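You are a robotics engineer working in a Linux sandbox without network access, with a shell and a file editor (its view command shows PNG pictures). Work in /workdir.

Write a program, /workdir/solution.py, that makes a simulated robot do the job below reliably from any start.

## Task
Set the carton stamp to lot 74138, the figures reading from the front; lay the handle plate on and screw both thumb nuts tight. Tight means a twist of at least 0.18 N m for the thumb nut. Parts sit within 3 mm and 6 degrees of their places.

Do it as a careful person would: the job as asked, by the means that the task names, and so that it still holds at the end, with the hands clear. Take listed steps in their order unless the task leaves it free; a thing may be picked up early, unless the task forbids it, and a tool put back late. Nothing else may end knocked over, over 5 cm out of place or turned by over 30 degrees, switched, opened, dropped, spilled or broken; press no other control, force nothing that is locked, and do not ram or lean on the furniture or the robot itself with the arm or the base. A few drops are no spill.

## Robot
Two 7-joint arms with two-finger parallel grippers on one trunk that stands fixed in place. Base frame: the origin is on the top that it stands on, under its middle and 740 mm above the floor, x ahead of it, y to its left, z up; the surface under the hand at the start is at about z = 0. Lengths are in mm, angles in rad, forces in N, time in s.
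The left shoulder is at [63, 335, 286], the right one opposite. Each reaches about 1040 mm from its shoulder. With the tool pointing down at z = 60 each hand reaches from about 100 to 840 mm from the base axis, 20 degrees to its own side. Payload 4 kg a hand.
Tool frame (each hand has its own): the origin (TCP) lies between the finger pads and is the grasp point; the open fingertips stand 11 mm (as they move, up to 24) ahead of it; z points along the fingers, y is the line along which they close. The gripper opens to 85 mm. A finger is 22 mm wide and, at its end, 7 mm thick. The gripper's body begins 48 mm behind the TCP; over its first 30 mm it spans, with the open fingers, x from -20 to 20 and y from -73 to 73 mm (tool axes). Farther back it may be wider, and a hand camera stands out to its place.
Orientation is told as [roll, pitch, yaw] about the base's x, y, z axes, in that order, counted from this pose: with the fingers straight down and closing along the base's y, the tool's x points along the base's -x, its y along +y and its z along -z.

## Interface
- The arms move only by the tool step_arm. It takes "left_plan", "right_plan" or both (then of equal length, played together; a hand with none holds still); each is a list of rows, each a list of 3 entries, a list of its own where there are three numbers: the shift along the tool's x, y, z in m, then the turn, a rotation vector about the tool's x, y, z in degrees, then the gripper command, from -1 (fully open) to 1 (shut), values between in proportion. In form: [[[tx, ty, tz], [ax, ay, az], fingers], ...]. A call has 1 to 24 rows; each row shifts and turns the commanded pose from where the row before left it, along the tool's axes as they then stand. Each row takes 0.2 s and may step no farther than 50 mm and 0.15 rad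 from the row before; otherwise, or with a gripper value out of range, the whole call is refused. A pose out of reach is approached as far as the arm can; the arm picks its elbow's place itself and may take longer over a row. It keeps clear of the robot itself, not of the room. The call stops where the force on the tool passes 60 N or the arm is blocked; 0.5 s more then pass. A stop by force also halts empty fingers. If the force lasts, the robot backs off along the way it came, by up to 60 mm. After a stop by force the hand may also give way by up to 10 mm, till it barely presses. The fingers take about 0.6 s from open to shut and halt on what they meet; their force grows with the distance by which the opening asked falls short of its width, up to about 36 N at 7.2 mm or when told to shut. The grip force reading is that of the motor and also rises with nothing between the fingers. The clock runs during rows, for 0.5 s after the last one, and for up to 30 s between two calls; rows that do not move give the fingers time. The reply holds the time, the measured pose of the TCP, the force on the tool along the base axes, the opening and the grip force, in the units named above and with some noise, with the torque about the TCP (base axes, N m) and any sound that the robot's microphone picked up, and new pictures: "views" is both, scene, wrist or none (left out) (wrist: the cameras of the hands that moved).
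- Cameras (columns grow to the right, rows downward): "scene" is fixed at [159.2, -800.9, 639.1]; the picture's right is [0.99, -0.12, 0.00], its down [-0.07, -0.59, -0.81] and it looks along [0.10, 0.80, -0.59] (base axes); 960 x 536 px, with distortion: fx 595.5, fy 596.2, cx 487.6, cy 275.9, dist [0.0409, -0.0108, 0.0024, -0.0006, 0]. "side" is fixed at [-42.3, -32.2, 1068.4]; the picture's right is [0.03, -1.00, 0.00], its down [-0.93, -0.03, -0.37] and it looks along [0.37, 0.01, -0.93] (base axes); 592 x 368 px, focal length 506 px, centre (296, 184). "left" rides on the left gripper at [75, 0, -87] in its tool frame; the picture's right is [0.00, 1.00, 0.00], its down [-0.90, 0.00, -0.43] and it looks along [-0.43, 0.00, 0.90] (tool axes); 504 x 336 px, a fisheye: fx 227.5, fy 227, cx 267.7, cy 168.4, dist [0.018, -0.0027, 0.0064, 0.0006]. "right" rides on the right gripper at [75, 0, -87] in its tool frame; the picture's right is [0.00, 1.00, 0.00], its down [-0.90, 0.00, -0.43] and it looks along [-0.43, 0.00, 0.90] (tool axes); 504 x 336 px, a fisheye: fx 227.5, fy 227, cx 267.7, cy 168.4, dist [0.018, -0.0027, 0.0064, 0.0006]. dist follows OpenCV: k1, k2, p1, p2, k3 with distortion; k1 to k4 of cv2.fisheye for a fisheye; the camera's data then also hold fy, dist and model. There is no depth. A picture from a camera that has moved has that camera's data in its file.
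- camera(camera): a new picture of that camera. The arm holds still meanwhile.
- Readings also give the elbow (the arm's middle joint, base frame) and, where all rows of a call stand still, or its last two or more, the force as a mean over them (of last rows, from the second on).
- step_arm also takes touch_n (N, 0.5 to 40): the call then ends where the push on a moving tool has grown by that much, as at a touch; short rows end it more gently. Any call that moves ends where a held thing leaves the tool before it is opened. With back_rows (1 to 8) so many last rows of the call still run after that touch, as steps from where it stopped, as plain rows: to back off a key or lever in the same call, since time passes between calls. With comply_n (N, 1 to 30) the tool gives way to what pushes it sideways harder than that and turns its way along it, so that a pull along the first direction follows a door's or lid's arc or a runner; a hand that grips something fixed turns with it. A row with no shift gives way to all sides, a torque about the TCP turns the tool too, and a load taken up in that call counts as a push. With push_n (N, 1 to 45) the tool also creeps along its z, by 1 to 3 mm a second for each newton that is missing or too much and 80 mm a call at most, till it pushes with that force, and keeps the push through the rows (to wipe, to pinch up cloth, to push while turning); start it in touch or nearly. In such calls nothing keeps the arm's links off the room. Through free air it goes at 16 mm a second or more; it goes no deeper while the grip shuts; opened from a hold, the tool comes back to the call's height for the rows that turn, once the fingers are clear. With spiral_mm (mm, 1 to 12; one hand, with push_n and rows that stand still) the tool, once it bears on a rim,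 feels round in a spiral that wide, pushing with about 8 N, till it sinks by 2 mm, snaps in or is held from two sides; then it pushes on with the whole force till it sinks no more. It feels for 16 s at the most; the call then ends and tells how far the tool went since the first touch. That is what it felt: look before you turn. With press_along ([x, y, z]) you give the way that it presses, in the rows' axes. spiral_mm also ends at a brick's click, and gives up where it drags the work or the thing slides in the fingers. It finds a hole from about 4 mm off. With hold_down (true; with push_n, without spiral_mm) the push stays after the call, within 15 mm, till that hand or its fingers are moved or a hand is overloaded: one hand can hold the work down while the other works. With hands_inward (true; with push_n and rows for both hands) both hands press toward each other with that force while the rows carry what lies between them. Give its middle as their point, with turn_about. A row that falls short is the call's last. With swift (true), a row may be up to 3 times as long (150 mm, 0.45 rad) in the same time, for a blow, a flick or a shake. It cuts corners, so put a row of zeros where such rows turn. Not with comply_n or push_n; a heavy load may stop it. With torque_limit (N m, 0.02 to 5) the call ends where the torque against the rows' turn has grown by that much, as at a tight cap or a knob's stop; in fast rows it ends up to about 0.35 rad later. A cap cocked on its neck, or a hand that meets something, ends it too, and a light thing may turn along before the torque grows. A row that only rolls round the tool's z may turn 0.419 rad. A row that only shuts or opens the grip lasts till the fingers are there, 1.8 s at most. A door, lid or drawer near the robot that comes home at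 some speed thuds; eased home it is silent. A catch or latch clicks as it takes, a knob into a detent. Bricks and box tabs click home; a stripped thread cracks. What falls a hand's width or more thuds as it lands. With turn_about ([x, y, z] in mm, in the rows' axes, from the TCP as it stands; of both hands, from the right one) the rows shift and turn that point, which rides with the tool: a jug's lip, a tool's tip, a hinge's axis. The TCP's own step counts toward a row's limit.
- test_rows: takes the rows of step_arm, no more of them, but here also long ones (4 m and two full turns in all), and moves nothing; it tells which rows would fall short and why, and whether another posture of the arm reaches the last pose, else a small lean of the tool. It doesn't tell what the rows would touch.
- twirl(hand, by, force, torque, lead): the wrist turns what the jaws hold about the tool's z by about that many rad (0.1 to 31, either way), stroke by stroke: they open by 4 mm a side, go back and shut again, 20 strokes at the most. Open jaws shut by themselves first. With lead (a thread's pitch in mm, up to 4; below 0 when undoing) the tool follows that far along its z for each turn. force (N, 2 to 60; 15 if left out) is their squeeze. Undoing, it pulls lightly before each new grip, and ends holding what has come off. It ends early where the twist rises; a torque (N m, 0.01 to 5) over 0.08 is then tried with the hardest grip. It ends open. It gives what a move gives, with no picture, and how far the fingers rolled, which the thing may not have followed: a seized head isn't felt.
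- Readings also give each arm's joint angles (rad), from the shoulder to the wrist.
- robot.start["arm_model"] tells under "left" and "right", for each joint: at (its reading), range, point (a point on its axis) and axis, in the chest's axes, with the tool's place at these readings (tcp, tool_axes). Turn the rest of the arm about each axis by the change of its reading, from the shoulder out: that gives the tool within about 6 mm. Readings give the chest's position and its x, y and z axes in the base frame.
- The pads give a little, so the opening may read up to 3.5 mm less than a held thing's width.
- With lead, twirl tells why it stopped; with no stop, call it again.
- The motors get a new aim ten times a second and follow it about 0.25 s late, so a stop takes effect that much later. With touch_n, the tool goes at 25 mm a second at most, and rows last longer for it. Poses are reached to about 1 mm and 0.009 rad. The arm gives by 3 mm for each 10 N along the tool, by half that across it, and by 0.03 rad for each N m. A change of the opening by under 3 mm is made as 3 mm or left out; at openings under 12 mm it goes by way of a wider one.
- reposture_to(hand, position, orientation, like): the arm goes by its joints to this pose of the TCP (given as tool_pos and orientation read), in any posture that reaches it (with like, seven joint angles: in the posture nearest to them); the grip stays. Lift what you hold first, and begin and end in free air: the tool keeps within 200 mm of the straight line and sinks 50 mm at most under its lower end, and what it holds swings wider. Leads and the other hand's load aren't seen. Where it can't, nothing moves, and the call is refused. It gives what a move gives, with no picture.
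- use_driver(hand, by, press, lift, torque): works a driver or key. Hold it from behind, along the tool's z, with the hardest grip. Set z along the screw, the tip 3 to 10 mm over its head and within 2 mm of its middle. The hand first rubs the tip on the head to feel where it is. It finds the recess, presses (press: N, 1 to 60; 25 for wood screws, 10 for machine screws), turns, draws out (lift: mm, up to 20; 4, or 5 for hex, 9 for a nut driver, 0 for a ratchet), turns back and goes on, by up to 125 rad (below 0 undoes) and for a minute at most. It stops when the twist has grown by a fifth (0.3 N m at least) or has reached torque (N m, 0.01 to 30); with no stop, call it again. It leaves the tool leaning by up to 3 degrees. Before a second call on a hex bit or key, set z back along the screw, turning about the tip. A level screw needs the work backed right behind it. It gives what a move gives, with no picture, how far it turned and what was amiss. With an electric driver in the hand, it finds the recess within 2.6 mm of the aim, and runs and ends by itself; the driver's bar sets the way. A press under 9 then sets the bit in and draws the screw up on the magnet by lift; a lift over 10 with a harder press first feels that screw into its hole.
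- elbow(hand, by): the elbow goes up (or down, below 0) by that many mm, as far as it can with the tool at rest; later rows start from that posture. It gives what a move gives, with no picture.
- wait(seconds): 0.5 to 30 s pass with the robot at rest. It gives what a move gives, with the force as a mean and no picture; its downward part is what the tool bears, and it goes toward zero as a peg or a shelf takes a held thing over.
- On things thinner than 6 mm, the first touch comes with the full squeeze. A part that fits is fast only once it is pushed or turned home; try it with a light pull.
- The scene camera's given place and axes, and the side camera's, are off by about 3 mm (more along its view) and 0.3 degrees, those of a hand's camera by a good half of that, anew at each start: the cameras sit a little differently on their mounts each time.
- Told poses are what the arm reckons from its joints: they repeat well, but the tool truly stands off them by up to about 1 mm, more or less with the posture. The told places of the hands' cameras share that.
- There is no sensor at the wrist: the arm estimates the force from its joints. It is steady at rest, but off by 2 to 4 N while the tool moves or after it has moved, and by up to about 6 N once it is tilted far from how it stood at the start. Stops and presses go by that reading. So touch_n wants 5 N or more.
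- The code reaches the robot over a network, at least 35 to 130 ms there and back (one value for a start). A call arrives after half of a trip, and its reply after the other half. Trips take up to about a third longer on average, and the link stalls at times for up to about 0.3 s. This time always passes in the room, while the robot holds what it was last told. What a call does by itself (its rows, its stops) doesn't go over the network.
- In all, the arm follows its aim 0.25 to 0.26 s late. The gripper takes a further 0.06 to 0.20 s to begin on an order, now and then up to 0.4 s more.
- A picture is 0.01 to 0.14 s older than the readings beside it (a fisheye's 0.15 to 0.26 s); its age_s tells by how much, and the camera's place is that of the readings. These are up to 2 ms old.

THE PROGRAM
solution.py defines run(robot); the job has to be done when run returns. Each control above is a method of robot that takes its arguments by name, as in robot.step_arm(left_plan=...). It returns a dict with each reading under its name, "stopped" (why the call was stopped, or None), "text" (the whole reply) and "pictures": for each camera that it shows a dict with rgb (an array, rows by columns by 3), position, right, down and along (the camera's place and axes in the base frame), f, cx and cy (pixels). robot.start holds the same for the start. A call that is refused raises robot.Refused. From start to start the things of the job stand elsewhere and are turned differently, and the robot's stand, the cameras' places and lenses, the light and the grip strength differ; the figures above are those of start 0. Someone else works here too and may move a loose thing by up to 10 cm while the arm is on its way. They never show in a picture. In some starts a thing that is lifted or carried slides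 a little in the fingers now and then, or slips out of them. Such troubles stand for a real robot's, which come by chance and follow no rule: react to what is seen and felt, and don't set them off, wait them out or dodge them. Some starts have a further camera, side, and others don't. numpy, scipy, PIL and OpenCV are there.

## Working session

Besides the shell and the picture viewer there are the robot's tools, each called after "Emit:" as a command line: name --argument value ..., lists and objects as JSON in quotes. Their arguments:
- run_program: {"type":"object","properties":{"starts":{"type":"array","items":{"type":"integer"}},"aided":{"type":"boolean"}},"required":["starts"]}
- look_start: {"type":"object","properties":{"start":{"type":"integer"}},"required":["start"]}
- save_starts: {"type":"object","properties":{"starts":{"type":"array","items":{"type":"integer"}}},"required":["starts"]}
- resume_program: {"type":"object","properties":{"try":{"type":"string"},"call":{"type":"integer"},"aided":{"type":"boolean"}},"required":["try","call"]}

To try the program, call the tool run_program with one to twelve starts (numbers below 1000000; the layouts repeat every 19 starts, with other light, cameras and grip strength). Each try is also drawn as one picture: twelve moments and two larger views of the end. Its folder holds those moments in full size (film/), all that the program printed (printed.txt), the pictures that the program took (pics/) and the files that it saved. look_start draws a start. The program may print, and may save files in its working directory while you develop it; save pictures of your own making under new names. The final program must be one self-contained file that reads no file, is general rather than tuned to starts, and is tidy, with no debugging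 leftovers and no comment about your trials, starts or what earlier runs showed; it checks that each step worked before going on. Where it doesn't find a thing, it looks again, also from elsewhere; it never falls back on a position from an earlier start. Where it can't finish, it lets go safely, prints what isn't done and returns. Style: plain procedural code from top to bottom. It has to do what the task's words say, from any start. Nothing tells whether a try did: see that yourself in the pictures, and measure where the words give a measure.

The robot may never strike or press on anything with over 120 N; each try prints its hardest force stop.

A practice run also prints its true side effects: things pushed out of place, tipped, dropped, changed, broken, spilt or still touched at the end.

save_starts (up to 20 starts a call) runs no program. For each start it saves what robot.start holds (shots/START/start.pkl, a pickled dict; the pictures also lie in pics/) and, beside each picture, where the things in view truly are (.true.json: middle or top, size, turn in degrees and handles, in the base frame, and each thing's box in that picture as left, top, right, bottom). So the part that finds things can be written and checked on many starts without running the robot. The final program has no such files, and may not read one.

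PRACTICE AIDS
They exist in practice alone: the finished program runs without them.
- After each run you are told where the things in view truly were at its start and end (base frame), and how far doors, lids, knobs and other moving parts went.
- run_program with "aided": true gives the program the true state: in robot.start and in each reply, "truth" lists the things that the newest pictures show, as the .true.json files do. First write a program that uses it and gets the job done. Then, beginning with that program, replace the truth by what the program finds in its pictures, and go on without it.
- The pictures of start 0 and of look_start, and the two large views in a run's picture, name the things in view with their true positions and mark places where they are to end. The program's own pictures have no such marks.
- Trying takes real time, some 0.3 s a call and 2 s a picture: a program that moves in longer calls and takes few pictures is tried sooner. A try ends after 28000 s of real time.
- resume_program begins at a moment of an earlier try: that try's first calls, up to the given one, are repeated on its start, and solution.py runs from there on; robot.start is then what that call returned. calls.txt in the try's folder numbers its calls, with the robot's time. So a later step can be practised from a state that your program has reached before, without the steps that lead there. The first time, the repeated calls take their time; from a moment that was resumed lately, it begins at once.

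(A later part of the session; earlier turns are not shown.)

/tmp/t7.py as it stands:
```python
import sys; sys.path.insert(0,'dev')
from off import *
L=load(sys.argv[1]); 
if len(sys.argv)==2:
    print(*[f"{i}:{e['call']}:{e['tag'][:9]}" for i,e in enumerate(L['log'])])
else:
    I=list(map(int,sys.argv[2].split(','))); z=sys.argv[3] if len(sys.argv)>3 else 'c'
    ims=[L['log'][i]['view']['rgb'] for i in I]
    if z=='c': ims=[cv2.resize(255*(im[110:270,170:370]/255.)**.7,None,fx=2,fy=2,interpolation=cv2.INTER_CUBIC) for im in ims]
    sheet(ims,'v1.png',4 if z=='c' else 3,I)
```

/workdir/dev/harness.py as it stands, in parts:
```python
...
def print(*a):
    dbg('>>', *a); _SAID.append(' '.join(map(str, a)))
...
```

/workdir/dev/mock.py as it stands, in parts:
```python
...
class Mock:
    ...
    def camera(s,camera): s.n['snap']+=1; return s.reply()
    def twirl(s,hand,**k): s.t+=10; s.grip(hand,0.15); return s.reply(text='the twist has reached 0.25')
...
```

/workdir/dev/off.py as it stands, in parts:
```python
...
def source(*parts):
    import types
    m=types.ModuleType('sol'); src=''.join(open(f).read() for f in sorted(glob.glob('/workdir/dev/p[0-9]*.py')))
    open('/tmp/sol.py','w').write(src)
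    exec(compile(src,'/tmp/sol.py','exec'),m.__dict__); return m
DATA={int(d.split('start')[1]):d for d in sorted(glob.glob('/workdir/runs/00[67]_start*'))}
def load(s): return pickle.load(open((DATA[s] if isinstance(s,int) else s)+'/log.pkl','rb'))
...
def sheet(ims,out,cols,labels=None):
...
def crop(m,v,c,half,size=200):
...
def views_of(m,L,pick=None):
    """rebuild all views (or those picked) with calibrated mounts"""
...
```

View /workdir/runs/009_start8/film.png

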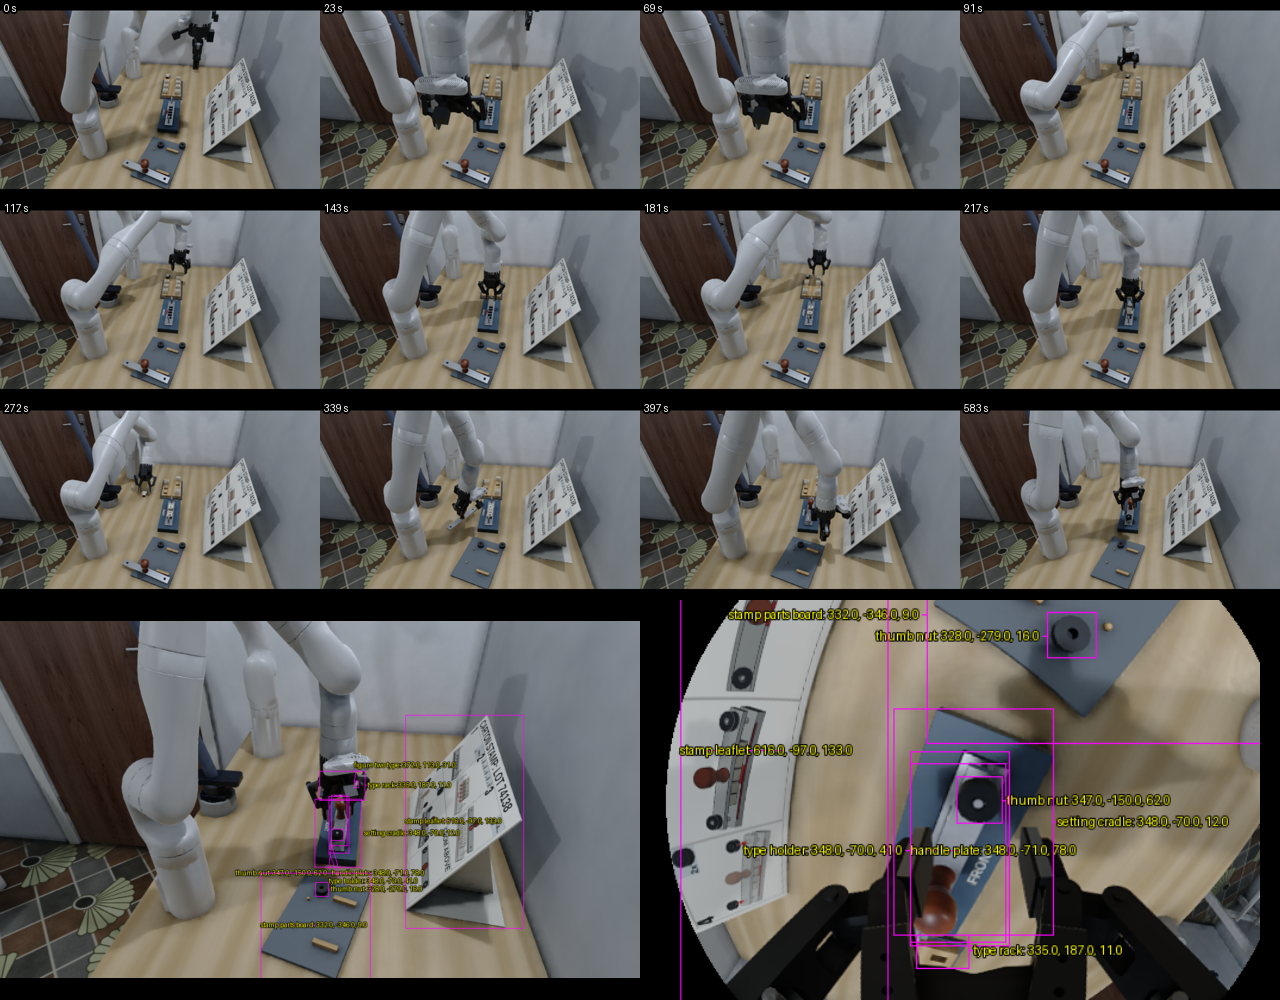

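```bash
cd /workdir; sed -n '331,380p' runs/009_start8/debug.txt | grep -v " wait " | cut -c1-420; python3 /tmp/t7.py runs/009_start8; cat runs/009_start8/printed.txt | head -20
```

```text
direct right 0.5760772797557682 47.8
   [297] t=389.9 step_arm r  p=[419.3, -271.7, 86.1] o=[0.002, -0.004, -2.97] gap=48.4 F=[-0.1, -0.2, -0.9]
    agree nut [ 419.56 -271.73   15.54] [0.54 1.1 ]
   [300] t=392.2 step_arm r  p=[419.4, -271.0, 76.9] o=[0.004, -0.004, -2.969] gap=48.4 F=[-0.5, -0.4, 0.6]
   [301] t=394.5 step_arm r {'touch_n': 10} p=[420.1, -271.3, 36.6] o=[0.004, -0.004, -2.969] gap=48.4 F=[-0.6, -0.4, 0.6]
   [302] t=395.5 step_arm r  p=[419.9, -271.3, 37.1] o=[0.004, -0.002, -2.969] gap=26.8 F=[-0.2, -0.4, 0.0]
   [303] t=396.7 step_arm r  p=[419.1, -271.6, 87.2] o=[0.004, -0.002, -2.969] gap=26.8 F=[-0.1, 0.0, -0.8]
  in hand nut [-0.26 -0.    0.26] [-0.14 -0.26 -0.  ] 0.73
   [307] t=399.8 step_arm r  p=[347.9, -149.6, 130.3] o=[-0.005, 0.004, -2.882] gap=26.8 F=[0.4, -0.9, -0.9]
  in hand nut [-0.36  0.01  0.81] [-0.12  0.34  0.02] 0.68
   [310] t=406.4 step_arm r {'touch_n': 6} p=[347.9, -150.0, 90.0] o=[-0.003, 0.006, -2.882] gap=26.4 F=[-0.2, 0.5, 1.2] stopped in row 23 (right hand): the force on the tool changed by as much as was asked; the commanded pose now lies on the row's line, as far along as the tool got
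  DEPTH stopped in row 23 (right hand): the force on the tool changed by as much as was asked; the commanded pose now lies on the row's line, as far along as the tool got [-0.69  0.53 -9.76]
  in hand nut [ 0.12  0.   -0.02] [ 0.12  0.15 -0.  ] 0.77
   [313] t=455.9 twirl r {'by': 12, 'torque': 0.25, 'lead': 1.0} p=[347.7, -149.8, 87.8] o=[-0.002, -0.019, 0.825] gap=40.0 F=[0.3, -0.5, -0.5] fingers rolled: 12.008 strokes: 5
TWIRL p_force: 0.1
left_joint angles: [-0.026, -0.25, -0.012, 0.899, -0.016, 1.201, -1.997]
left_elbow: [-44.0, 333.1, 694.0]
right_tool_pos: [347.7, -149.8, 87.8]
right_orientation: [-0.002, -0.019, 0.825]
right_contact_force: [0.3, -0.5, -0.5]
right_mean force: [0.32, -0.6, -0.55]
right_ft_torque: [0.15, 0.04, 0.05]
right_finger_gap: 40.0
right_grasp_force: 0.1
right_joint angles: [1.11, 0.506, 0.754, 2.204, -0.614, 0.627, -2.227]
right_elbow: [159.2, -147.1, 652.2]
chest position: [-0.1, -0.2, 285.6]
chest axes: [[1.0, 0.0, 0.0], [0.0, 1.0, 0.0], [0.0, 0.0, 1.0]]
fingers rolled: 12.008
strokes: 5
   [316] t=517.6 twirl r {'by': 12, 'torque': 0.25, 'lead': 1.0} p=[347.4, -150.5, 86.9] o=[-0.012, -0.009, 1.391] gap=38.9 F=[0.4, 0.1, -1.2] fingers rolled: 12.008 strokes: 5
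TWIRL _force: 0.0
left_joint angles: [-0.028, -0.25, -0.012, 0.899, -0.017, 1.201, -1.997]
left_elbow: [-44.0, 333.1, 694.0]
right_tool_pos: [347.4, -150.5, 86.9]
right_orientation: [-0.012, -0.009, 1.391]
right_contact_force: [0.4, 0.1, -1.2]
right_mean force: [0.57, 0.18, -1.56]
right_ft_torque: [0.11, -0.01, -0.02]
right_finger_gap: 38.9
right_grasp_force: 0.1
right_joint angles: [1.021, 0.478, 0.621, 2.199, -0.504, 0.586, -1.78]
right_elbow: [168.1, -165.1, 658.0]
chest position: [-0.1, -0.2, 285.6]
chest axes: [[1.0, 0.0, 0.0], [0.0, 1.0, 0.0], [0.0, 0.0, 1.0]]
0:5:overview 1:9:overview 2:13:overview 3:17:overview 4:22:overview 5:26:overview 6:30:overview 7:35:look_at 8:39:look_at 9:43:look_at 10:47:look_at 11:51:look_at 12:55:look_at 13:59:look_at 14:63:look_at 15:67:look_at 16:71:look_at 17:75:take 18:81:look_in_h 19:85:look_in_h 20:88:look_in_h 21:94:set_type 22:98:take 23:104:look_in_h 24:108:look_in_h 25:111:look_in_h 26:116:set_type 27:120:take 28:126:look_in_h 29:130:look_in_h 30:133:look_in_h 31:138:set_type 32:142:take 33:148:look_in_h 34:152:look_in_h 35:155:look_in_h 36:161:set_type 37:165:take 38:171:look_in_h 39:175:look_in_h 40:183:look_at 41:187:look_at 42:191:take 43:197:look_in_h 44:201:look_in_h 45:209:look_at 46:213:look_at 47:217:take 48:223:look_in_h 49:228:look_in_h 50:231:look_in_h 51:236:set_type 52:240:take 53:246:look_in_h 54:250:look_in_h 55:258:look_at 56:262:look_at 57:266:take 58:272:look_in_h 59:276:look_in_h 60:279:look_in_h 61:282:look_in_h 62:285:look_in_h 63:291:look_at 64:295:look_at 65:299:take 66:305:look_in_h 67:309:look_in_h 68:312:look_in_h 69:315:screw_nut 70:318:screw_nut 71:321:screw_nut
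real 983 cpu 75 | 
Traceback (most recent call last):
  File "solution.py", line 1681, in run
    try: _run(_W(robot))
         ~~~~^^^^^^^^^^^
  File "solution.py", line 1640, in run
    screw_nut(thing, side)
    ~~~~~~~~~^^^^^^^^^^^^^
  File "solution.py", line 1614, in screw_nut
    hand, goal = bring(thing, lambda thing: world["holder"] @ pose(about(Z, np.arange(24) * np.pi / 12), (side * STUD_SPAN, 0, STUD_TOP - HOLDER_TOP + 9.5)))
                 ~~~~~^^^^^^^^^^^^^^^^^^^^^^^^^^^^^^^^^^^^^^^^^^^^^^^^^^^^^^^^^^^^^^^^^^^^^^^^^^^^^^^^^^^^^^^^^^^^^^^^^^^^^^^^^^^^^^^^^^^^^^^^^^^^^^^^^^^^^^^
  File "solution.py", line 1558, in bring
    stand_anew(thing)
    ~~~~~~~~~~^^^^^^^
  File "solution.py", line 1567, in stand_anew
    raise Trouble(f"no hand can take the {thing['kind']} where it lies")
```

```bash
cd /workdir; tail -12 runs/009_start8/calls.txt | cut -c1-200; cat > solution.py <<'EOF'
def run(robot):
    def show(r):
        known = ('left_', 'chest', 'right_joint', 'right_elbow')
        print(' | '.join(l for l in r['text'].split('\n') if not l.startswith(known)))
        print([ (t['name'], t['centre'], t.get('yaw')) for t in r.get('truth', []) if 'nut' in t['name'] or 'holder' in t['name']])
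    for i in range(3):
        r = robot.twirl(hand='right', by=12, torque=0.25, lead=1.0)
        show(r)
        print({k: v for k, v in r.items() if not k.startswith(('left', 'right', 'chest', 'text', 'truth', 'pictures'))})
        show(robot.camera(camera='right'))
EOF
```

```text
312 407.6 s camera
313 455.9 s twirl
314 457.0 s wait
315 457.1 s camera
316 517.6 s twirl
317 518.8 s wait
318 518.9 s camera
319 579.6 s twirl
320 580.7 s wait
321 580.8 s camera
322 581.7 s step_arm
323 582.9 s step_arm
```

Emit:
resume_program --try "009_start8" --call 321 --aided true

```text
start 8: the program ran to its end; ended at 670 s after 6 calls; force stops 0; side effects: none; picture: runs/010_start8/film.png
truly, at the start (base frame, mm): figure seven type middle [369.0, 213.0, 31.0], turned -88.0 degrees; figure four type middle [371.0, 163.0, 31.0], turned -88.0 degrees; figure one type middle [293.0, 336.0, 10.0], turned 85.0 degrees; figure three type middle [301.0, 161.0, 31.0], turned -88.0 degrees; figure eight type middle [302.0, 111.0, 31.0], turned -88.0 degrees; handle plate middle [287.0, -409.0, 40.0], turned 162.0 degrees; thumb nut middle [328.0, -279.0, 16.0], turned 88.0 degrees; thumb nut middle [420.0, -272.0, 16.0], turned 71.0 degrees; stamp leaflet middle [616.0, -97.0, 133.0], turned -94.0 degrees; figure zero type middle [368.0, 263.0, 31.0], turned -88.0 degrees; type holder middle [348.0, -70.0, 41.0], turned -90.0 degrees; setting cradle middle [348.0, -70.0, 12.0], turned -90.0 degrees; figure five type middle [299.0, 211.0, 31.0], turned -88.0 degrees; figure two type middle [372.0, 113.0, 31.0], turned -88.0 degrees; type rack middle [335.0, 187.0, 11.0], turned -88.0 degrees; stamp parts board middle [332.0, -346.0, 9.0], turned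 -105.0 degrees
truly, at the end (base frame, mm): figure seven type middle [348.0, -28.0, 27.0], turned -90.0 degrees; figure four type middle [348.0, -49.0, 27.0], turned -91.0 degrees; figure one type middle [348.0, -71.0, 27.0], turned -91.0 degrees; figure three type middle [348.0, -91.0, 27.0], turned -91.0 degrees; figure eight type middle [348.0, -112.0, 27.0], turned -90.0 degrees; handle plate middle [348.0, -74.0, 84.0], turned -90.0 degrees; thumb nut middle [328.0, -279.0, 16.0], turned 88.0 degrees; thumb nut middle [347.0, -151.0, 59.0], turned 77.0 degrees; type holder middle [348.0, -71.0, 41.0], turned -90.0 degrees; setting cradle middle [348.0, -70.0, 12.0], turned -90.0 degrees; stamp parts board middle [332.0, -346.0, 9.0], turned -105.0 degrees; stamp leaflet middle [616.0, -97.0, 133.0], turned -94.0 degrees; figure two type middle [372.0, 113.0, 31.0], turned -89.0 degrees; type rack middle [335.0, 187.0, 11.0], turned -88.0 degrees; figure five type middle [299.0, 211.0, 31.0], turned -89.0 degrees; figure zero type middle [368.0, 262.0, 31.0], turned -89.0 degrees
time: 640.0 | right_tool_pos: [347.5, -150.2, 82.9] | right_orientation: [-0.019, 0.0, 2.518] | right_contact_force: [-0.5, 0.0, -0.5] | right_mean force: [-0.55, 0.1, -0.51] | right_ft_torque: [0.07, -0.1, -0.01] | right_finger_gap: 38.9 | right_grasp_force: 0.0 | fingers rolled: 12.008 | strokes: 6
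[('thumb nut', [328.0, -279.0, 16.0], 88.0), ('thumb nut', [348.0, -150.0, 59.0], -148.0), ('type holder', [348.0, -70.0, 41.0], -90.0)]
{'stopped': None, 'time': 640.0, 'fingers rolled': 12.008, 'strokes': 6}
taken
[('thumb nut', [328.0, -279.0, 16.0], 88.0), ('thumb nut', [348.0, -150.0, 59.0], -148.0), ('type holder', [348.0, -70.0, 41.0], -90.0)]
time: 658.8 | right_tool_pos: [347.5, -150.7, 82.5] | right_orientation: [-0.003, -0.023, 0.92] | right_contact_force: [1.0, -0.1, -0.6] | right_mean force: [0.87, -0.07, -0.5] | right_ft_torque: [0.03, 0.09, 0.12] | right_finger_gap: 38.9 | right_grasp_force: 0.1 | fingers rolled: 2.251 | strokes: 3 | stopped: the twist at the wrist rose to the torque asked for
[('thumb nut', [328.0, -279.0, 16.0], 88.0), ('thumb nut', [347.0, -151.0, 59.0], 75.0), ('type holder', [348.0, -71.0, 41.0], -90.0)]
{'stopped': 'the twist at the wrist rose to the torque asked for', 'time': 658.8, 'fingers rolled': 2.251, 'strokes': 3}
taken
[('thumb nut', [328.0, -279.0, 16.0], 88.0), ('thumb nut', [347.0, -151.0, 59.0], 75.0), ('type holder', [348.0, -71.0, 41.0], -90.0)]
time: 670.2 | right_tool_pos: [347.9, -150.1, 82.4] | right_orientation: [-0.005, -0.023, 0.862] | right_contact_force: [0.3, -0.4, -0.2] | right_mean force: [0.4, -0.35, -0.19] | right_ft_torque: [0.09, 0.02, 0.15] | right_finger_gap: 39.6 | right_grasp_force: 0.0 | fingers rolled: 0.035 | strokes: 2 | stopped: the twist at the wrist rose to the torque asked for
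[('thumb nut', [328.0, -279.0, 16.0], 88.0), ('thumb nut', [347.0, -151.0, 59.0], 77.0), ('type holder', [348.0, -71.0, 41.0], -90.0)]
{'stopped': 'the twist at the wrist rose to the torque asked for', 'time': 670.2, 'fingers rolled': 0.035, 'strokes': 2}
taken
[('thumb nut', [328.0, -279.0, 16.0], 88.0), ('thumb nut', [347.0, -151.0, 59.0], 77.0), ('type holder', [348.0, -71.0, 41.0], -90.0)]
```

```bash
cd /workdir; cat > /tmp/t8.py <<'EOF'
import sys; sys.path.insert(0,'dev')
from off import *
L=load('runs/009_start8')
for e in L['log'][66:]:
    print(e['call'],e['view']['tool'][:3,3],[(t['centre'],t['yaw']) for t in e['truth'] if 'nut' in t['name'] or 'plate' in t['name']])
print(L['log'][-1]['truth'][0])
EOF
python3 /tmp/t8.py; ls runs/010_start8/pics; ls start0/pics
```

```text
305 [ 419.2 -271.6   86.8] [([348.0, -70.0, 78.0], -90.0), ([328.0, -279.0, 16.0], 88.0), ([419.0, -271.0, 66.0], 72.0)]
309 [ 348.  -150.   130.1] [([348.0, -70.0, 78.0], -90.0), ([328.0, -279.0, 16.0], 88.0), ([348.0, -150.0, 109.0], 77.0)]
312 [ 348.2 -150.    90.1] [([348.0, -70.0, 78.0], -90.0), ([328.0, -279.0, 16.0], 88.0), ([348.0, -150.0, 69.0], 78.0)]
315 [ 347.7 -149.9   87.8] [([348.0, -70.0, 78.0], -90.0), ([328.0, -279.0, 16.0], 88.0), ([348.0, -150.0, 66.0], 114.0)]
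318 [ 347.4 -150.5   86.9] [([348.0, -71.0, 78.0], -90.0), ([328.0, -279.0, 16.0], 88.0), ([347.0, -151.0, 64.0], 147.0)]
321 [ 347.7 -151.3   84.3] [([348.0, -71.0, 78.0], -90.0), ([328.0, -279.0, 16.0], 88.0), ([347.0, -150.0, 62.0], 179.0)]
{'name': 'figure seven type', 'centre': [348.0, -28.0, 27.0], 'size': [20.0, 26.0, 39.0], 'yaw': -90.0, 'tilt': 0, 'foot_top_z': [7.0, 46.0]}
361_right.json
361_right.png
364_right.json
364_right.png
366_right.json
366_right.png
368_right.json
368_right.png
000_left.json
000_left.png
000_right.json
000_right.png
000_scene.json
000_scene.png
000_side.json
000_side.png
```

View /workdir/runs/010_start8/film.png

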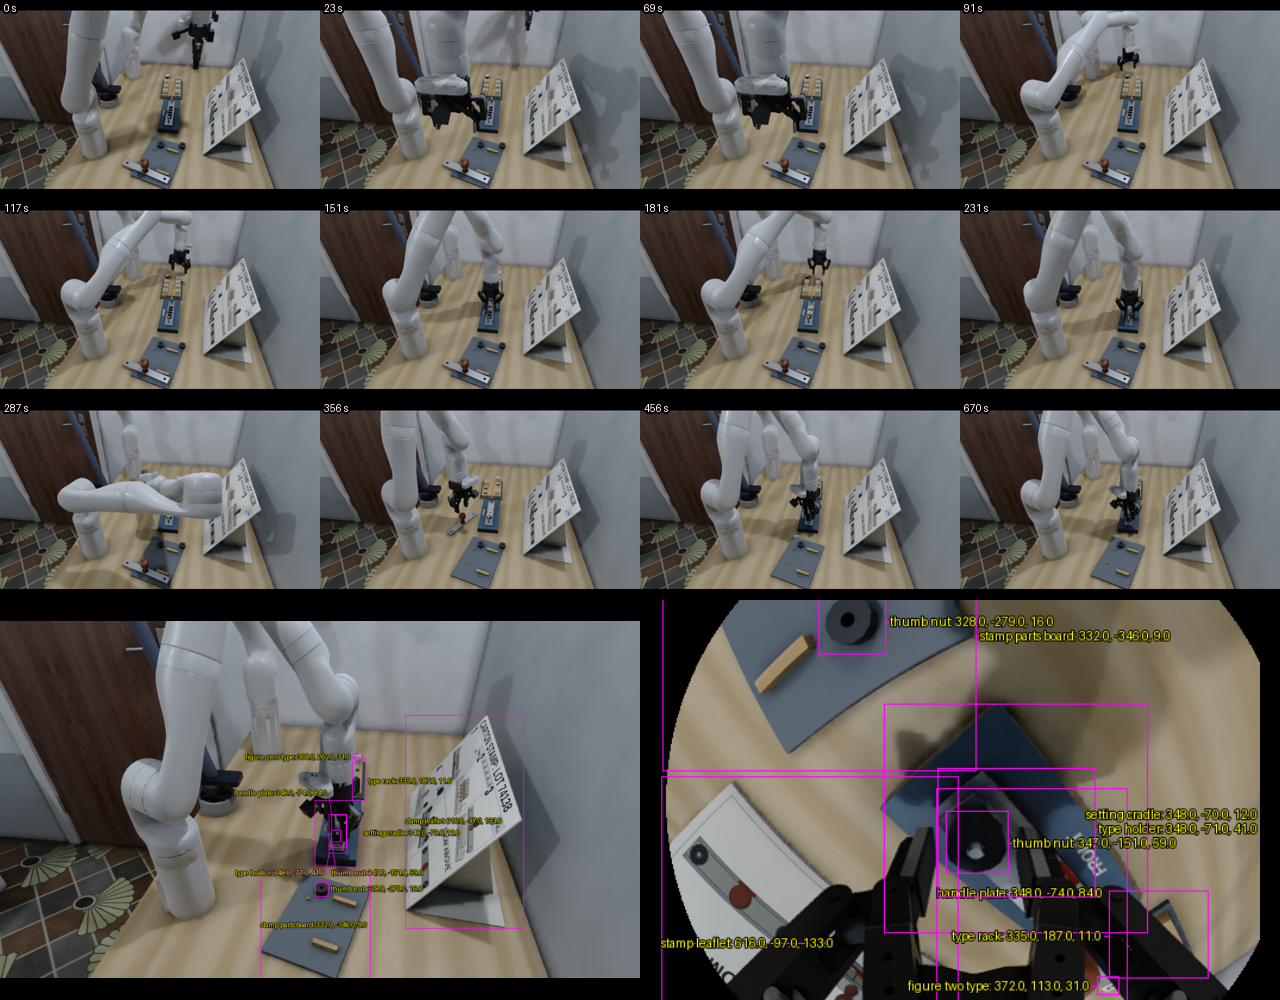

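```bash
cd /workdir; for s in 8 11 17; do echo == $s; grep -n "stock\|figure\|agree nut" runs/009_start$s/debug.txt | head -42 | cut -c1-130; python3 /tmp/t7.py runs/009_start$s | cut -c1-420; done
```

```text
== 8
28:stock plate 0 [ 287.07 -408.93   40.01] 0 None [0.71 0.81 0.71 3.  ]
33:    agree nut [ 419.56 -271.73   15.54] [0.62 1.12]
34:    agree nut [ 419.56 -271.73   15.54] [0.71 1.18]
35:stock nut 0 [ 419.56 -271.73   15.54] 0 None [0.97 1.08 0.72 3.  ]
36:    agree nut [ 327.49 -278.82   18.25] [0.33 1.12]
37:    agree nut [ 327.49 -278.82   18.25] [0.42 1.25]
38:stock nut 1 [ 327.49 -278.82   18.25] 168 None [0.92 1.06 0.64 3.  ]
45:figure 1 [0.87 0.66 0.12]
46:stock type 0 [293.06 336.26   9.7 ] 90 None [0.6  0.55 0.53 3.  ]
53:figure 4 [0.91 0.57 1.19]
54:stock type 1 [370.69 162.19  30.65] 0 4 [0.73 0.33 0.54 3.  ]
57:figure 3 [0.95 0.83 0.85]
58:stock type 2 [300.85 160.02  30.61] 0 3 [0.69 0.36 0.55 3.  ]
64:figure 0 [0. 0. 0.]
70:figure 0 [0.96 0.8  1.09]
71:stock type 3 [368.07 262.24  30.64] 0 0 [0.7  0.38 0.48 3.  ]
75:figure 7 [0.95 0.69 1.7 ]
76:stock type 4 [369.61 212.31  30.66] 0 7 [0.72 0.35 0.49 3.  ]
81:figure 8 [0.96 0.86 0.94]
82:stock type 5 [302.2  110.28  30.66] 0 8 [0.66 0.36 0.54 3.  ]
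86:figure 5 [0.91 0.81 0.64]
87:stock type 6 [299.33 210.48  30.62] 0 5 [0.69 0.39 0.46 3.  ]
91:figure 2 [0.95 0.79 0.63]
92:stock type 7 [372.11 112.42  30.64] 0 2 [0.7  0.32 0.53 3.  ]
224:figure 1 [0.86 0.66 0.18]
248:figure 1 [0.92 0.68 1.17]
334:    agree nut [ 419.56 -271.73   15.54] [0.54 1.1 ]
0:5:overview 1:9:overview 2:13:overview 3:17:overview 4:22:overview 5:26:overview 6:30:overview 7:35:look_at 8:39:look_at 9:43:look_at 10:47:look_at 11:51:look_at 12:55:look_at 13:59:look_at 14:63:look_at 15:67:look_at 16:71:look_at 17:75:take 18:81:look_in_h 19:85:look_in_h 20:88:look_in_h 21:94:set_type 22:98:take 23:104:look_in_h 24:108:look_in_h 25:111:look_in_h 26:116:set_type 27:120:take 28:126:look_in_h 29:130
== 11
30:stock plate 0 [ 345.3  -215.58   23.99] 90 None [0.72 0.38 0.65 3.  ]
35:    agree nut [ 272.6  -318.55   15.48] [0.49 1.14]
36:    agree nut [ 272.6  -318.55   15.48] [0.63 0.75]
37:stock nut 0 [ 272.6  -318.55   15.48] 0 None [0.95 1.12 0.65 3.  ]
40:    agree nut [ 367.87 -161.23   19.18] [0.29 1.05]
41:    agree nut [ 367.87 -161.23   19.18] [0.24 0.47]
42:stock nut 1 [ 367.87 -161.23   19.18] 114 None [0.98 1.01 0.7  3.  ]
49:figure 7 [0.92 0.69 1.17]
50:stock type 0 [318.6  310.12  30.59] 0 7 [0.75 0.51 0.67 3.  ]
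53:figure 5 [0.87 0.79 1.11]
54:stock type 1 [248.28 311.1   30.66] 4 5 [0.71 0.52 0.75 3.  ]
57:figure 4 [0.9 0.6 1.3]
58:stock type 2 [318.59 260.27  30.58] 0 4 [0.73 0.46 0.65 3.  ]
61:figure 3 [0.94 0.82 1.2 ]
62:stock type 3 [248.83 260.19  30.59] 0 3 [0.71 0.46 0.79 3.  ]
73:figure 0 [0.96 0.83 0.58]
74:stock type 4 [318.48 360.48  30.57] 0 0 [0.83 0.33 0.64 3.  ]
79:figure 2 [0.94 0.78 1.11]
80:stock type 5 [318.77 210.35  30.58] 0 2 [0.74 0.37 0.49 3.  ]
83:figure 8 [0.88 0.77 0.28]
84:stock type 6 [248.83 210.39  30.58] 0 8 [0.73 0.34 0.53 3.  ]
88:figure 1 [0.88 0.65 1.01]
89:stock type 7 [248.79 359.96  30.56] 0 1 [0.76 0.34 0.46 3.  ]
221:figure 1 [0.94 0.68 1.18]
310:    agree nut [ 272.6  -318.55   15.48] [0.42 1.13]
383:    agree nut [ 367.87 -161.23   19.18] [0.1  0.53]
0:6:overview 1:10:overview 2:14:overview 3:18:overview 4:22:overview 5:27:overview 6:31:overview 7:36:look_at 8:41:look_at 9:45:look_at 10:49:look_at 11:53:look_at 12:57:look_at 13:61:look_at 14:66:look_at 15:70:look_at 16:74:take 17:80:look_in_h 18:84:look_in_h 19:87:look_in_h 20:93:set_type 21:97:take 22:103:look_in_h 23:107:look_in_h 24:110:look_in_h 25:115:set_type 26:121:take 27:127:look_in_h 28:131:look_in_h 29
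== 17
28:stock plate 0 [ 392.66 -306.31   49.97] 0 None [0.68 0.68 0.58 3.  ]
33:    agree nut [ 343.22 -169.68   13.81] [0.08 0.08]
34:    agree nut [ 343.22 -169.68   13.81] [0.23 0.95]
38:    agree nut [ 342.9  -169.41   13.97] [ 0.05 -0.55]
39:    agree nut [ 342.9  -169.41   13.97] [0.09 0.1 ]
40:    agree nut [ 342.9  -169.41   13.97] [0.22 0.94]
41:    agree nut [ 341.45 -198.67   21.9 ] [0.11 0.26]
42:    agree nut [ 341.45 -198.67   21.9 ] [0.17 0.29]
51:    agree nut [ 316.68 -208.24   16.48] [0.64 0.86]
52:    agree nut [ 316.68 -208.24   16.48] [0.42 1.21]
53:stock nut 0 [ 316.68 -208.24   16.48] 1 None [0.93 0.97 0.6  3.  ]
56:    agree nut [ 413.8  -162.5    15.54] [0.71 1.08]
57:    agree nut [ 413.8  -162.5    15.54] [0.71 0.9 ]
58:stock nut 1 [ 413.8  -162.5    15.54] 0 None [0.97 0.87 0.66 3.  ]
65:figure 5 [0.94 0.83 1.18]
66:stock type 0 [302.48 326.59  30.62] 0 5 [0.75 0.39 0.67 3.  ]
69:figure 1 [0.93 0.67 1.33]
70:stock type 1 [307.08 376.37  30.65] 0 1 [0.77 0.34 0.58 3.  ]
73:figure 0 [0.96 0.81 1.24]
74:stock type 2 [376.8  369.8   30.61] 0 0 [0.69 0.4  0.55 3.  ]
79:figure 8 [0.73 0.65 0.56]
80:stock type 3 [299.57 275.1   27.4 ] 0 8 [0.76 0.33 0.65 3.  ]
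85:figure 8 [0.92 0.8  0.57]
86:stock type 4 [292.99 226.86  30.6 ] 0 8 [0.76 0.32 0.62 3.  ]
89:figure 7 [0.93 0.69 1.18]
90:stock type 5 [372.06 320.13  30.61] 0 7 [0.64 0.39 0.55 3.  ]
93:figure 2 [0.95 0.79 1.01]
94:stock type 6 [362.89 220.42  30.61] 0 2 [0.67 0.35 0.55 3.  ]
97:figure 0 [0. 0. 0.]
98:stock type 7 [442.12 275.11   9.66] 90 None [0.54 0.48 0.35 3.  ]
0:6:overview 1:10:overview 2:14:overview 3:18:overview 4:22:overview 5:26:overview 6:30:overview 7:35:look_at 8:39:look_at 9:43:look_at 10:47:look_at 11:52:look_at 12:56:look_at 13:60:look_at 14:64:look_at 15:68:look_at 16:72:look_at 17:76:look_at 18:80:look_at 19:84:look_at 20:88:look_at 21:95:take 22:101:look_in_h 23:105:look_in_h 24:108:look_in_h 25:113:set_type 26:117:take 27:123:look_in_h 28:128:look_in_h 29:131
```

```bash
cd /workdir; cat > /tmp/t9.py <<'EOF'
import sys; sys.path.insert(0,'dev')
from off import *
m=source(); m.dbg=lambda *a:None
ims=[];lab=[]
for run,idx,c,kind in (('009_start8',(7,8,9,10),(328,-279,15.5),'nut'),('009_start11',(7,8,9,10),(374,-156,9),'nut'),('009_start17',(14,15,16,17),(298,276,30.6),'type')):
    L=load('runs/'+run); es=views_of(m,L,lambda i,e:i in idx)
    for e in es:
        im,_=crop(m,e['v'],c,40,250); ims.append(255*(im/255.)**.7); lab.append(f"{run[4:]} {np.linalg.norm(e['v']['camera'][:3,3]-c):.0f}")
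sheet(ims,'v1.png',4,lab)
EOF
python3 /tmp/t9.py
```

```text
(no output)
```

View /workdir/v1.png

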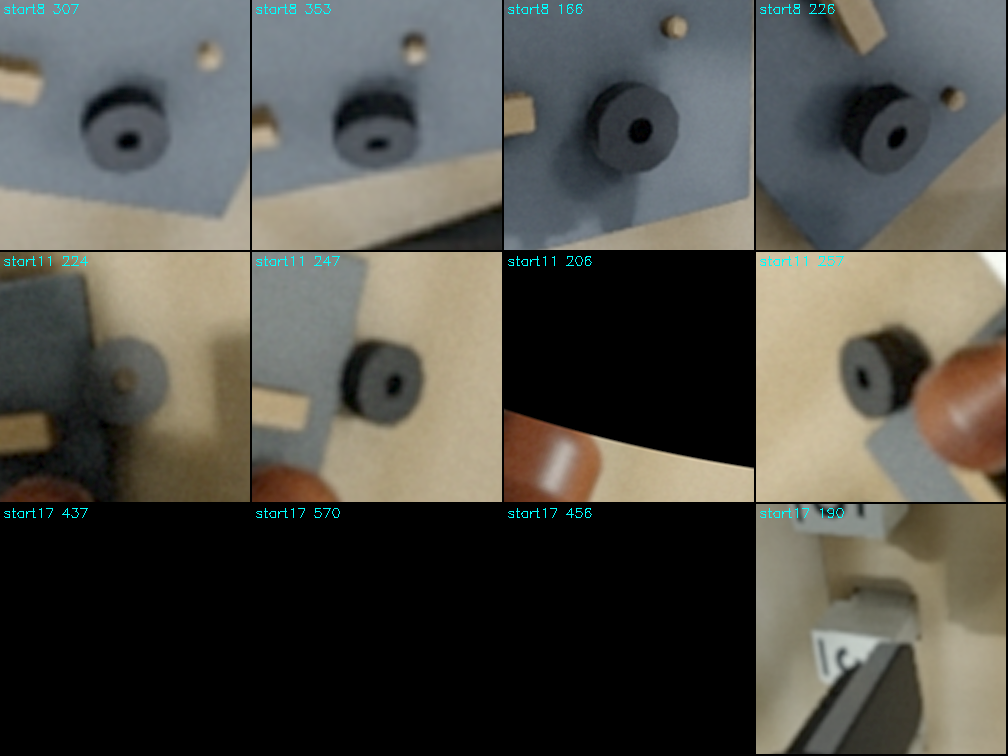

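```bash
cd /workdir; cat > /tmp/t10.py <<'EOF'
import sys; sys.path.insert(0,'dev')
from off import *
for s in sorted(DATA):
    L=load(s); G={}
    for e in L['log']:
        if 'about' in e: G.setdefault((e['about']['name'][:12],tuple(e['about']['centre']),e['about'].get('tilt')),[]).append(round(np.linalg.norm(e['view']['camera'][:3,3]-e['about']['centre'])))
    print(s,len(L['log']),[(k[0][-5:],k[2],v) for k,v in G.items()])
W=pickle.load(open('dev/worlds0.pkl','rb')); print(W.keys()); w=next(iter(W.values())); print(w.keys(), w['things'][0].keys(), w['world'].keys())
EOF
python3 /tmp/t10.py; cat dev/mkworlds.py
```

```text
0 30 [('b nut', 42, [171, 171, 171]), ('plate', 11, [231, 231, 229]), ('b nut', 46, [171, 172, 170]), ('older', 0, [180, 178, 178]), ('eight', 0, [170, 170]), ('four ', 0, [170, 170]), ('three', 90, [171, 170, 170]), ('seven', 90, [169, 171, 170]), ('one t', 90, [170, 173, 170])]
1 30 [('plate', 0, [230, 231, 231]), ('b nut', 0, [170, 170, 170]), ('b nut', 0, [170, 170, 170]), ('older', 0, [178, 178, 177]), ('eight', 0, [169, 170]), ('one t', 180, [169, 170, 170]), ('four ', 0, [170, 170]), ('three', 90, [170, 170, 170]), ('seven', 90, [168, 170, 169])]
2 29 [('b nut', 41, [171, 172, 170]), ('plate', 86, [230, 232, 231]), ('b nut', 0, [170, 170, 170]), ('older', 0, [178, 178, 179]), ('eight', 90, [170, 169, 169]), ('four ', 0, [168, 169]), ('three', 0, [170, 168]), ('seven', 0, [169, 169]), ('one t', 180, [168, 169, 170])]
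3 26 [('b nut', 0, [171, 171, 170]), ('plate', 0, [231, 232, 230]), ('b nut', 42, [171, 170, 171]), ('older', 0, [178, 178, 179]), ('one t', 85, [171, 170, 170]), ('eight', 0, [171, 171]), ('three', 0, [170, 170]), ('four ', 0, [170, 170])]
4 27 [('plate', 96, [231, 230, 230]), ('b nut', 0, [169, 170, 169]), ('b nut', 0, [169, 170, 170]), ('older', 0, [178, 178, 179]), ('eight', 37, [170, 170, 170]), ('three', 90, [170, 170, 171]), ('four ', 0, [170, 170]), ('seven', 0, [169, 170])]
5 31 [('plate', 10, [230, 230, 230]), ('b nut', 0, [170, 170, 171]), ('b nut', 0, [170, 170, 170]), ('older', 0, [177, 178, 178]), ('four ', 0, [170, 170, 171]), ('eight', 90, [169, 170, 171]), ('three', 81, [171, 170, 170]), ('seven', 0, [169, 171]), ('one t', 90, [170, 171, 170])]
6 30 [('plate', 86, [231, 230, 230]), ('b nut', 0, [169, 170, 171]), ('b nut', 0, [170, 171, 171]), ('older', 0, [179, 179, 179]), ('eight', 0, [170, 170]), ('four ', 90, [170, 171, 170]), ('seven', 180, [170, 171, 170]), ('one t', 0, [170, 170]), ('three', 90, [170, 170, 170])]
7 30 [('b nut', 0, [170, 170, 171]), ('plate', 0, [231, 232, 230]), ('b nut', 0, [170, 171, 171]), ('older', 0, [178, 179, 177]), ('eight', 90, [171, 170, 170]), ('three', 90, [170, 170, 169]), ('four ', 180, [169, 169, 171]), ('seven', 0, [169, 170]), ('one t', 0, [170, 170])]
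9 29 [('plate', 0, [231, 231, 231]), ('b nut', 0, [171, 171, 170]), ('b nut', 0, [170, 170, 170]), ('older', 0, [178, 178, 178]), ('eight', 0, [170, 171]), ('three', 0, [170, 170]), ('four ', 90, [169, 171, 170]), ('seven', 81, [170, 169, 169]), ('one t', 0, [168, 170])]
10 30 [('b nut', 0, [170, 170, 170]), ('plate', 0, [230, 229, 230]), ('b nut', 0, [170, 170, 170]), ('older', 0, [178, 178, 178]), ('seven', 37, [170, 170, 170]), ('eight', 0, [170, 171]), ('three', 0, [170, 170]), ('four ', 90, [170, 170, 170]), ('one t', 0, [170, 170, 170])]
11 27 [('b nut', 0, [170, 171, 171]), ('plate', 86, [230, 230, 230]), ('b nut', 13, [169, 170, 170]), ('older', 0, [178, 179, 178]), ('eight', 0, [170, 170]), ('four ', 0, [170, 170]), ('three', 0, [171, 170]), ('seven', 0, [171, 171]), ('one t', 0, [170, 171])]
12 30 [('plate', 0, [230, 230, 230]), ('b nut', 0, [170, 170, 170]), ('b nut', 48, [170, 170, 170]), ('older', 0, [178, 179, 178]), ('four ', 0, [170, 169, 171]), ('eight', 0, [170, 171]), ('seven', 90, [170, 170, 169]), ('one t', 0, [170, 171, 170]), ('three', 90, [170, 169])]
14 30 [('b nut', 34, [171, 171, 170]), ('plate', 0, [231, 230, 230]), ('b nut', 0, [169, 170, 170]), ('older', 0, [177, 179, 178]), ('four ', 0, [170, 170, 170]), ('three', 0, [169, 171]), ('seven', 0, [171, 169]), ('eight', 90, [170, 170, 172]), ('one t', 180, [171, 170, 170])]
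15 29 [('plate', 9, [230, 230, 230]), ('b nut', 0, [170, 169, 171]), ('b nut', 0, [169, 170, 170]), ('older', 0, [179, 179, 179]), ('seven', 37, [170, 170, 171]), ('eight', 0, [171, 170]), ('four ', 0, [170, 170]), ('three', 0, [170, 171]), ('one t', 90, [170, 170, 171])]
dict_keys([0, 1, 11, 14, 3, 5, 7])
dict_keys(['start', 'world', 'things']) dict_keys(['kind', 'frame', 'figure']) dict_keys(['holder', 'rack', 'tall', 'low', 'clutter'])
import sys,time; sys.path.insert(0,'dev')
from off import *
m=source(); m.dbg=lambda *a:None
N=dict(seven='7',four='4',one='1',three='3',eight='8')
out={}
for s in list(DATA)[int(sys.argv[1])::2]:
    L=load(s); es=views_of(m,L); m.map_furniture([e['v'] for e in es[:5]]); W=m.world
    things=[]
    T=truths(dict(log=L['log'][:5])); seen=set()
    for t,vs in groups(es):
        kind={'f':'type','h':'plate'}.get(t['name'][0],'nut' if 'nut' in t['name'] else None)
        if not kind: continue
        vs=[m.painted(v) for v in vs]
        F,q=m.locate(kind,np.array(t['centre'])+(0,0,10*(kind=='plate')),vs)
        if q<0.3 or np.linalg.norm(F[:3,3]-t['centre'])>4: continue
        fig=None
        if kind=='type': F=m.read_figure(F,vs)[1]; fig=N[t['name'].split()[1]]
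        things.append(dict(kind=kind,frame=F,figure=fig)); seen.add((t['name'],tuple(t['centre'])))
    for t in T:
        kind={'f':'type','h':'plate'}.get(t['name'][0],'nut' if 'nut' in t['name'] else None)
        if kind and (t['name'],tuple(t['centre'])) not in seen:
            ax=m.X if t['foot_top_z'][1]>22 or kind!='type' else m.Y
            F=m.pose(m.about(m.Z,np.radians(t['yaw']))@m.about(ax,np.radians(t['tilt'])),t['centre'])
            print(s,'guess',t['name'],t['tilt'])
            things.append(dict(kind=kind,frame=F,figure=N.get(t['name'].split()[1],'0') if kind=='type' else None))
    for p,f in zip([(-75,35,30.4),(75,35,30.4),(-25,-35,30.4)],'025'):
        F=W['rack']@m.shift(*p)
        if all(np.linalg.norm(F[:3,3]-t['frame'][:3,3])>20 for t in things) and sum(t['kind']=='type' for t in things)<8: things.append(dict(kind='type',frame=F,figure=f))
    out[s]=dict(start=L['start'],world={k:W[k] for k in('holder','rack','tall','low','clutter')},things=things)
pickle.dump(out,open(f'dev/worlds{sys.argv[1]}.pkl','wb'))
```

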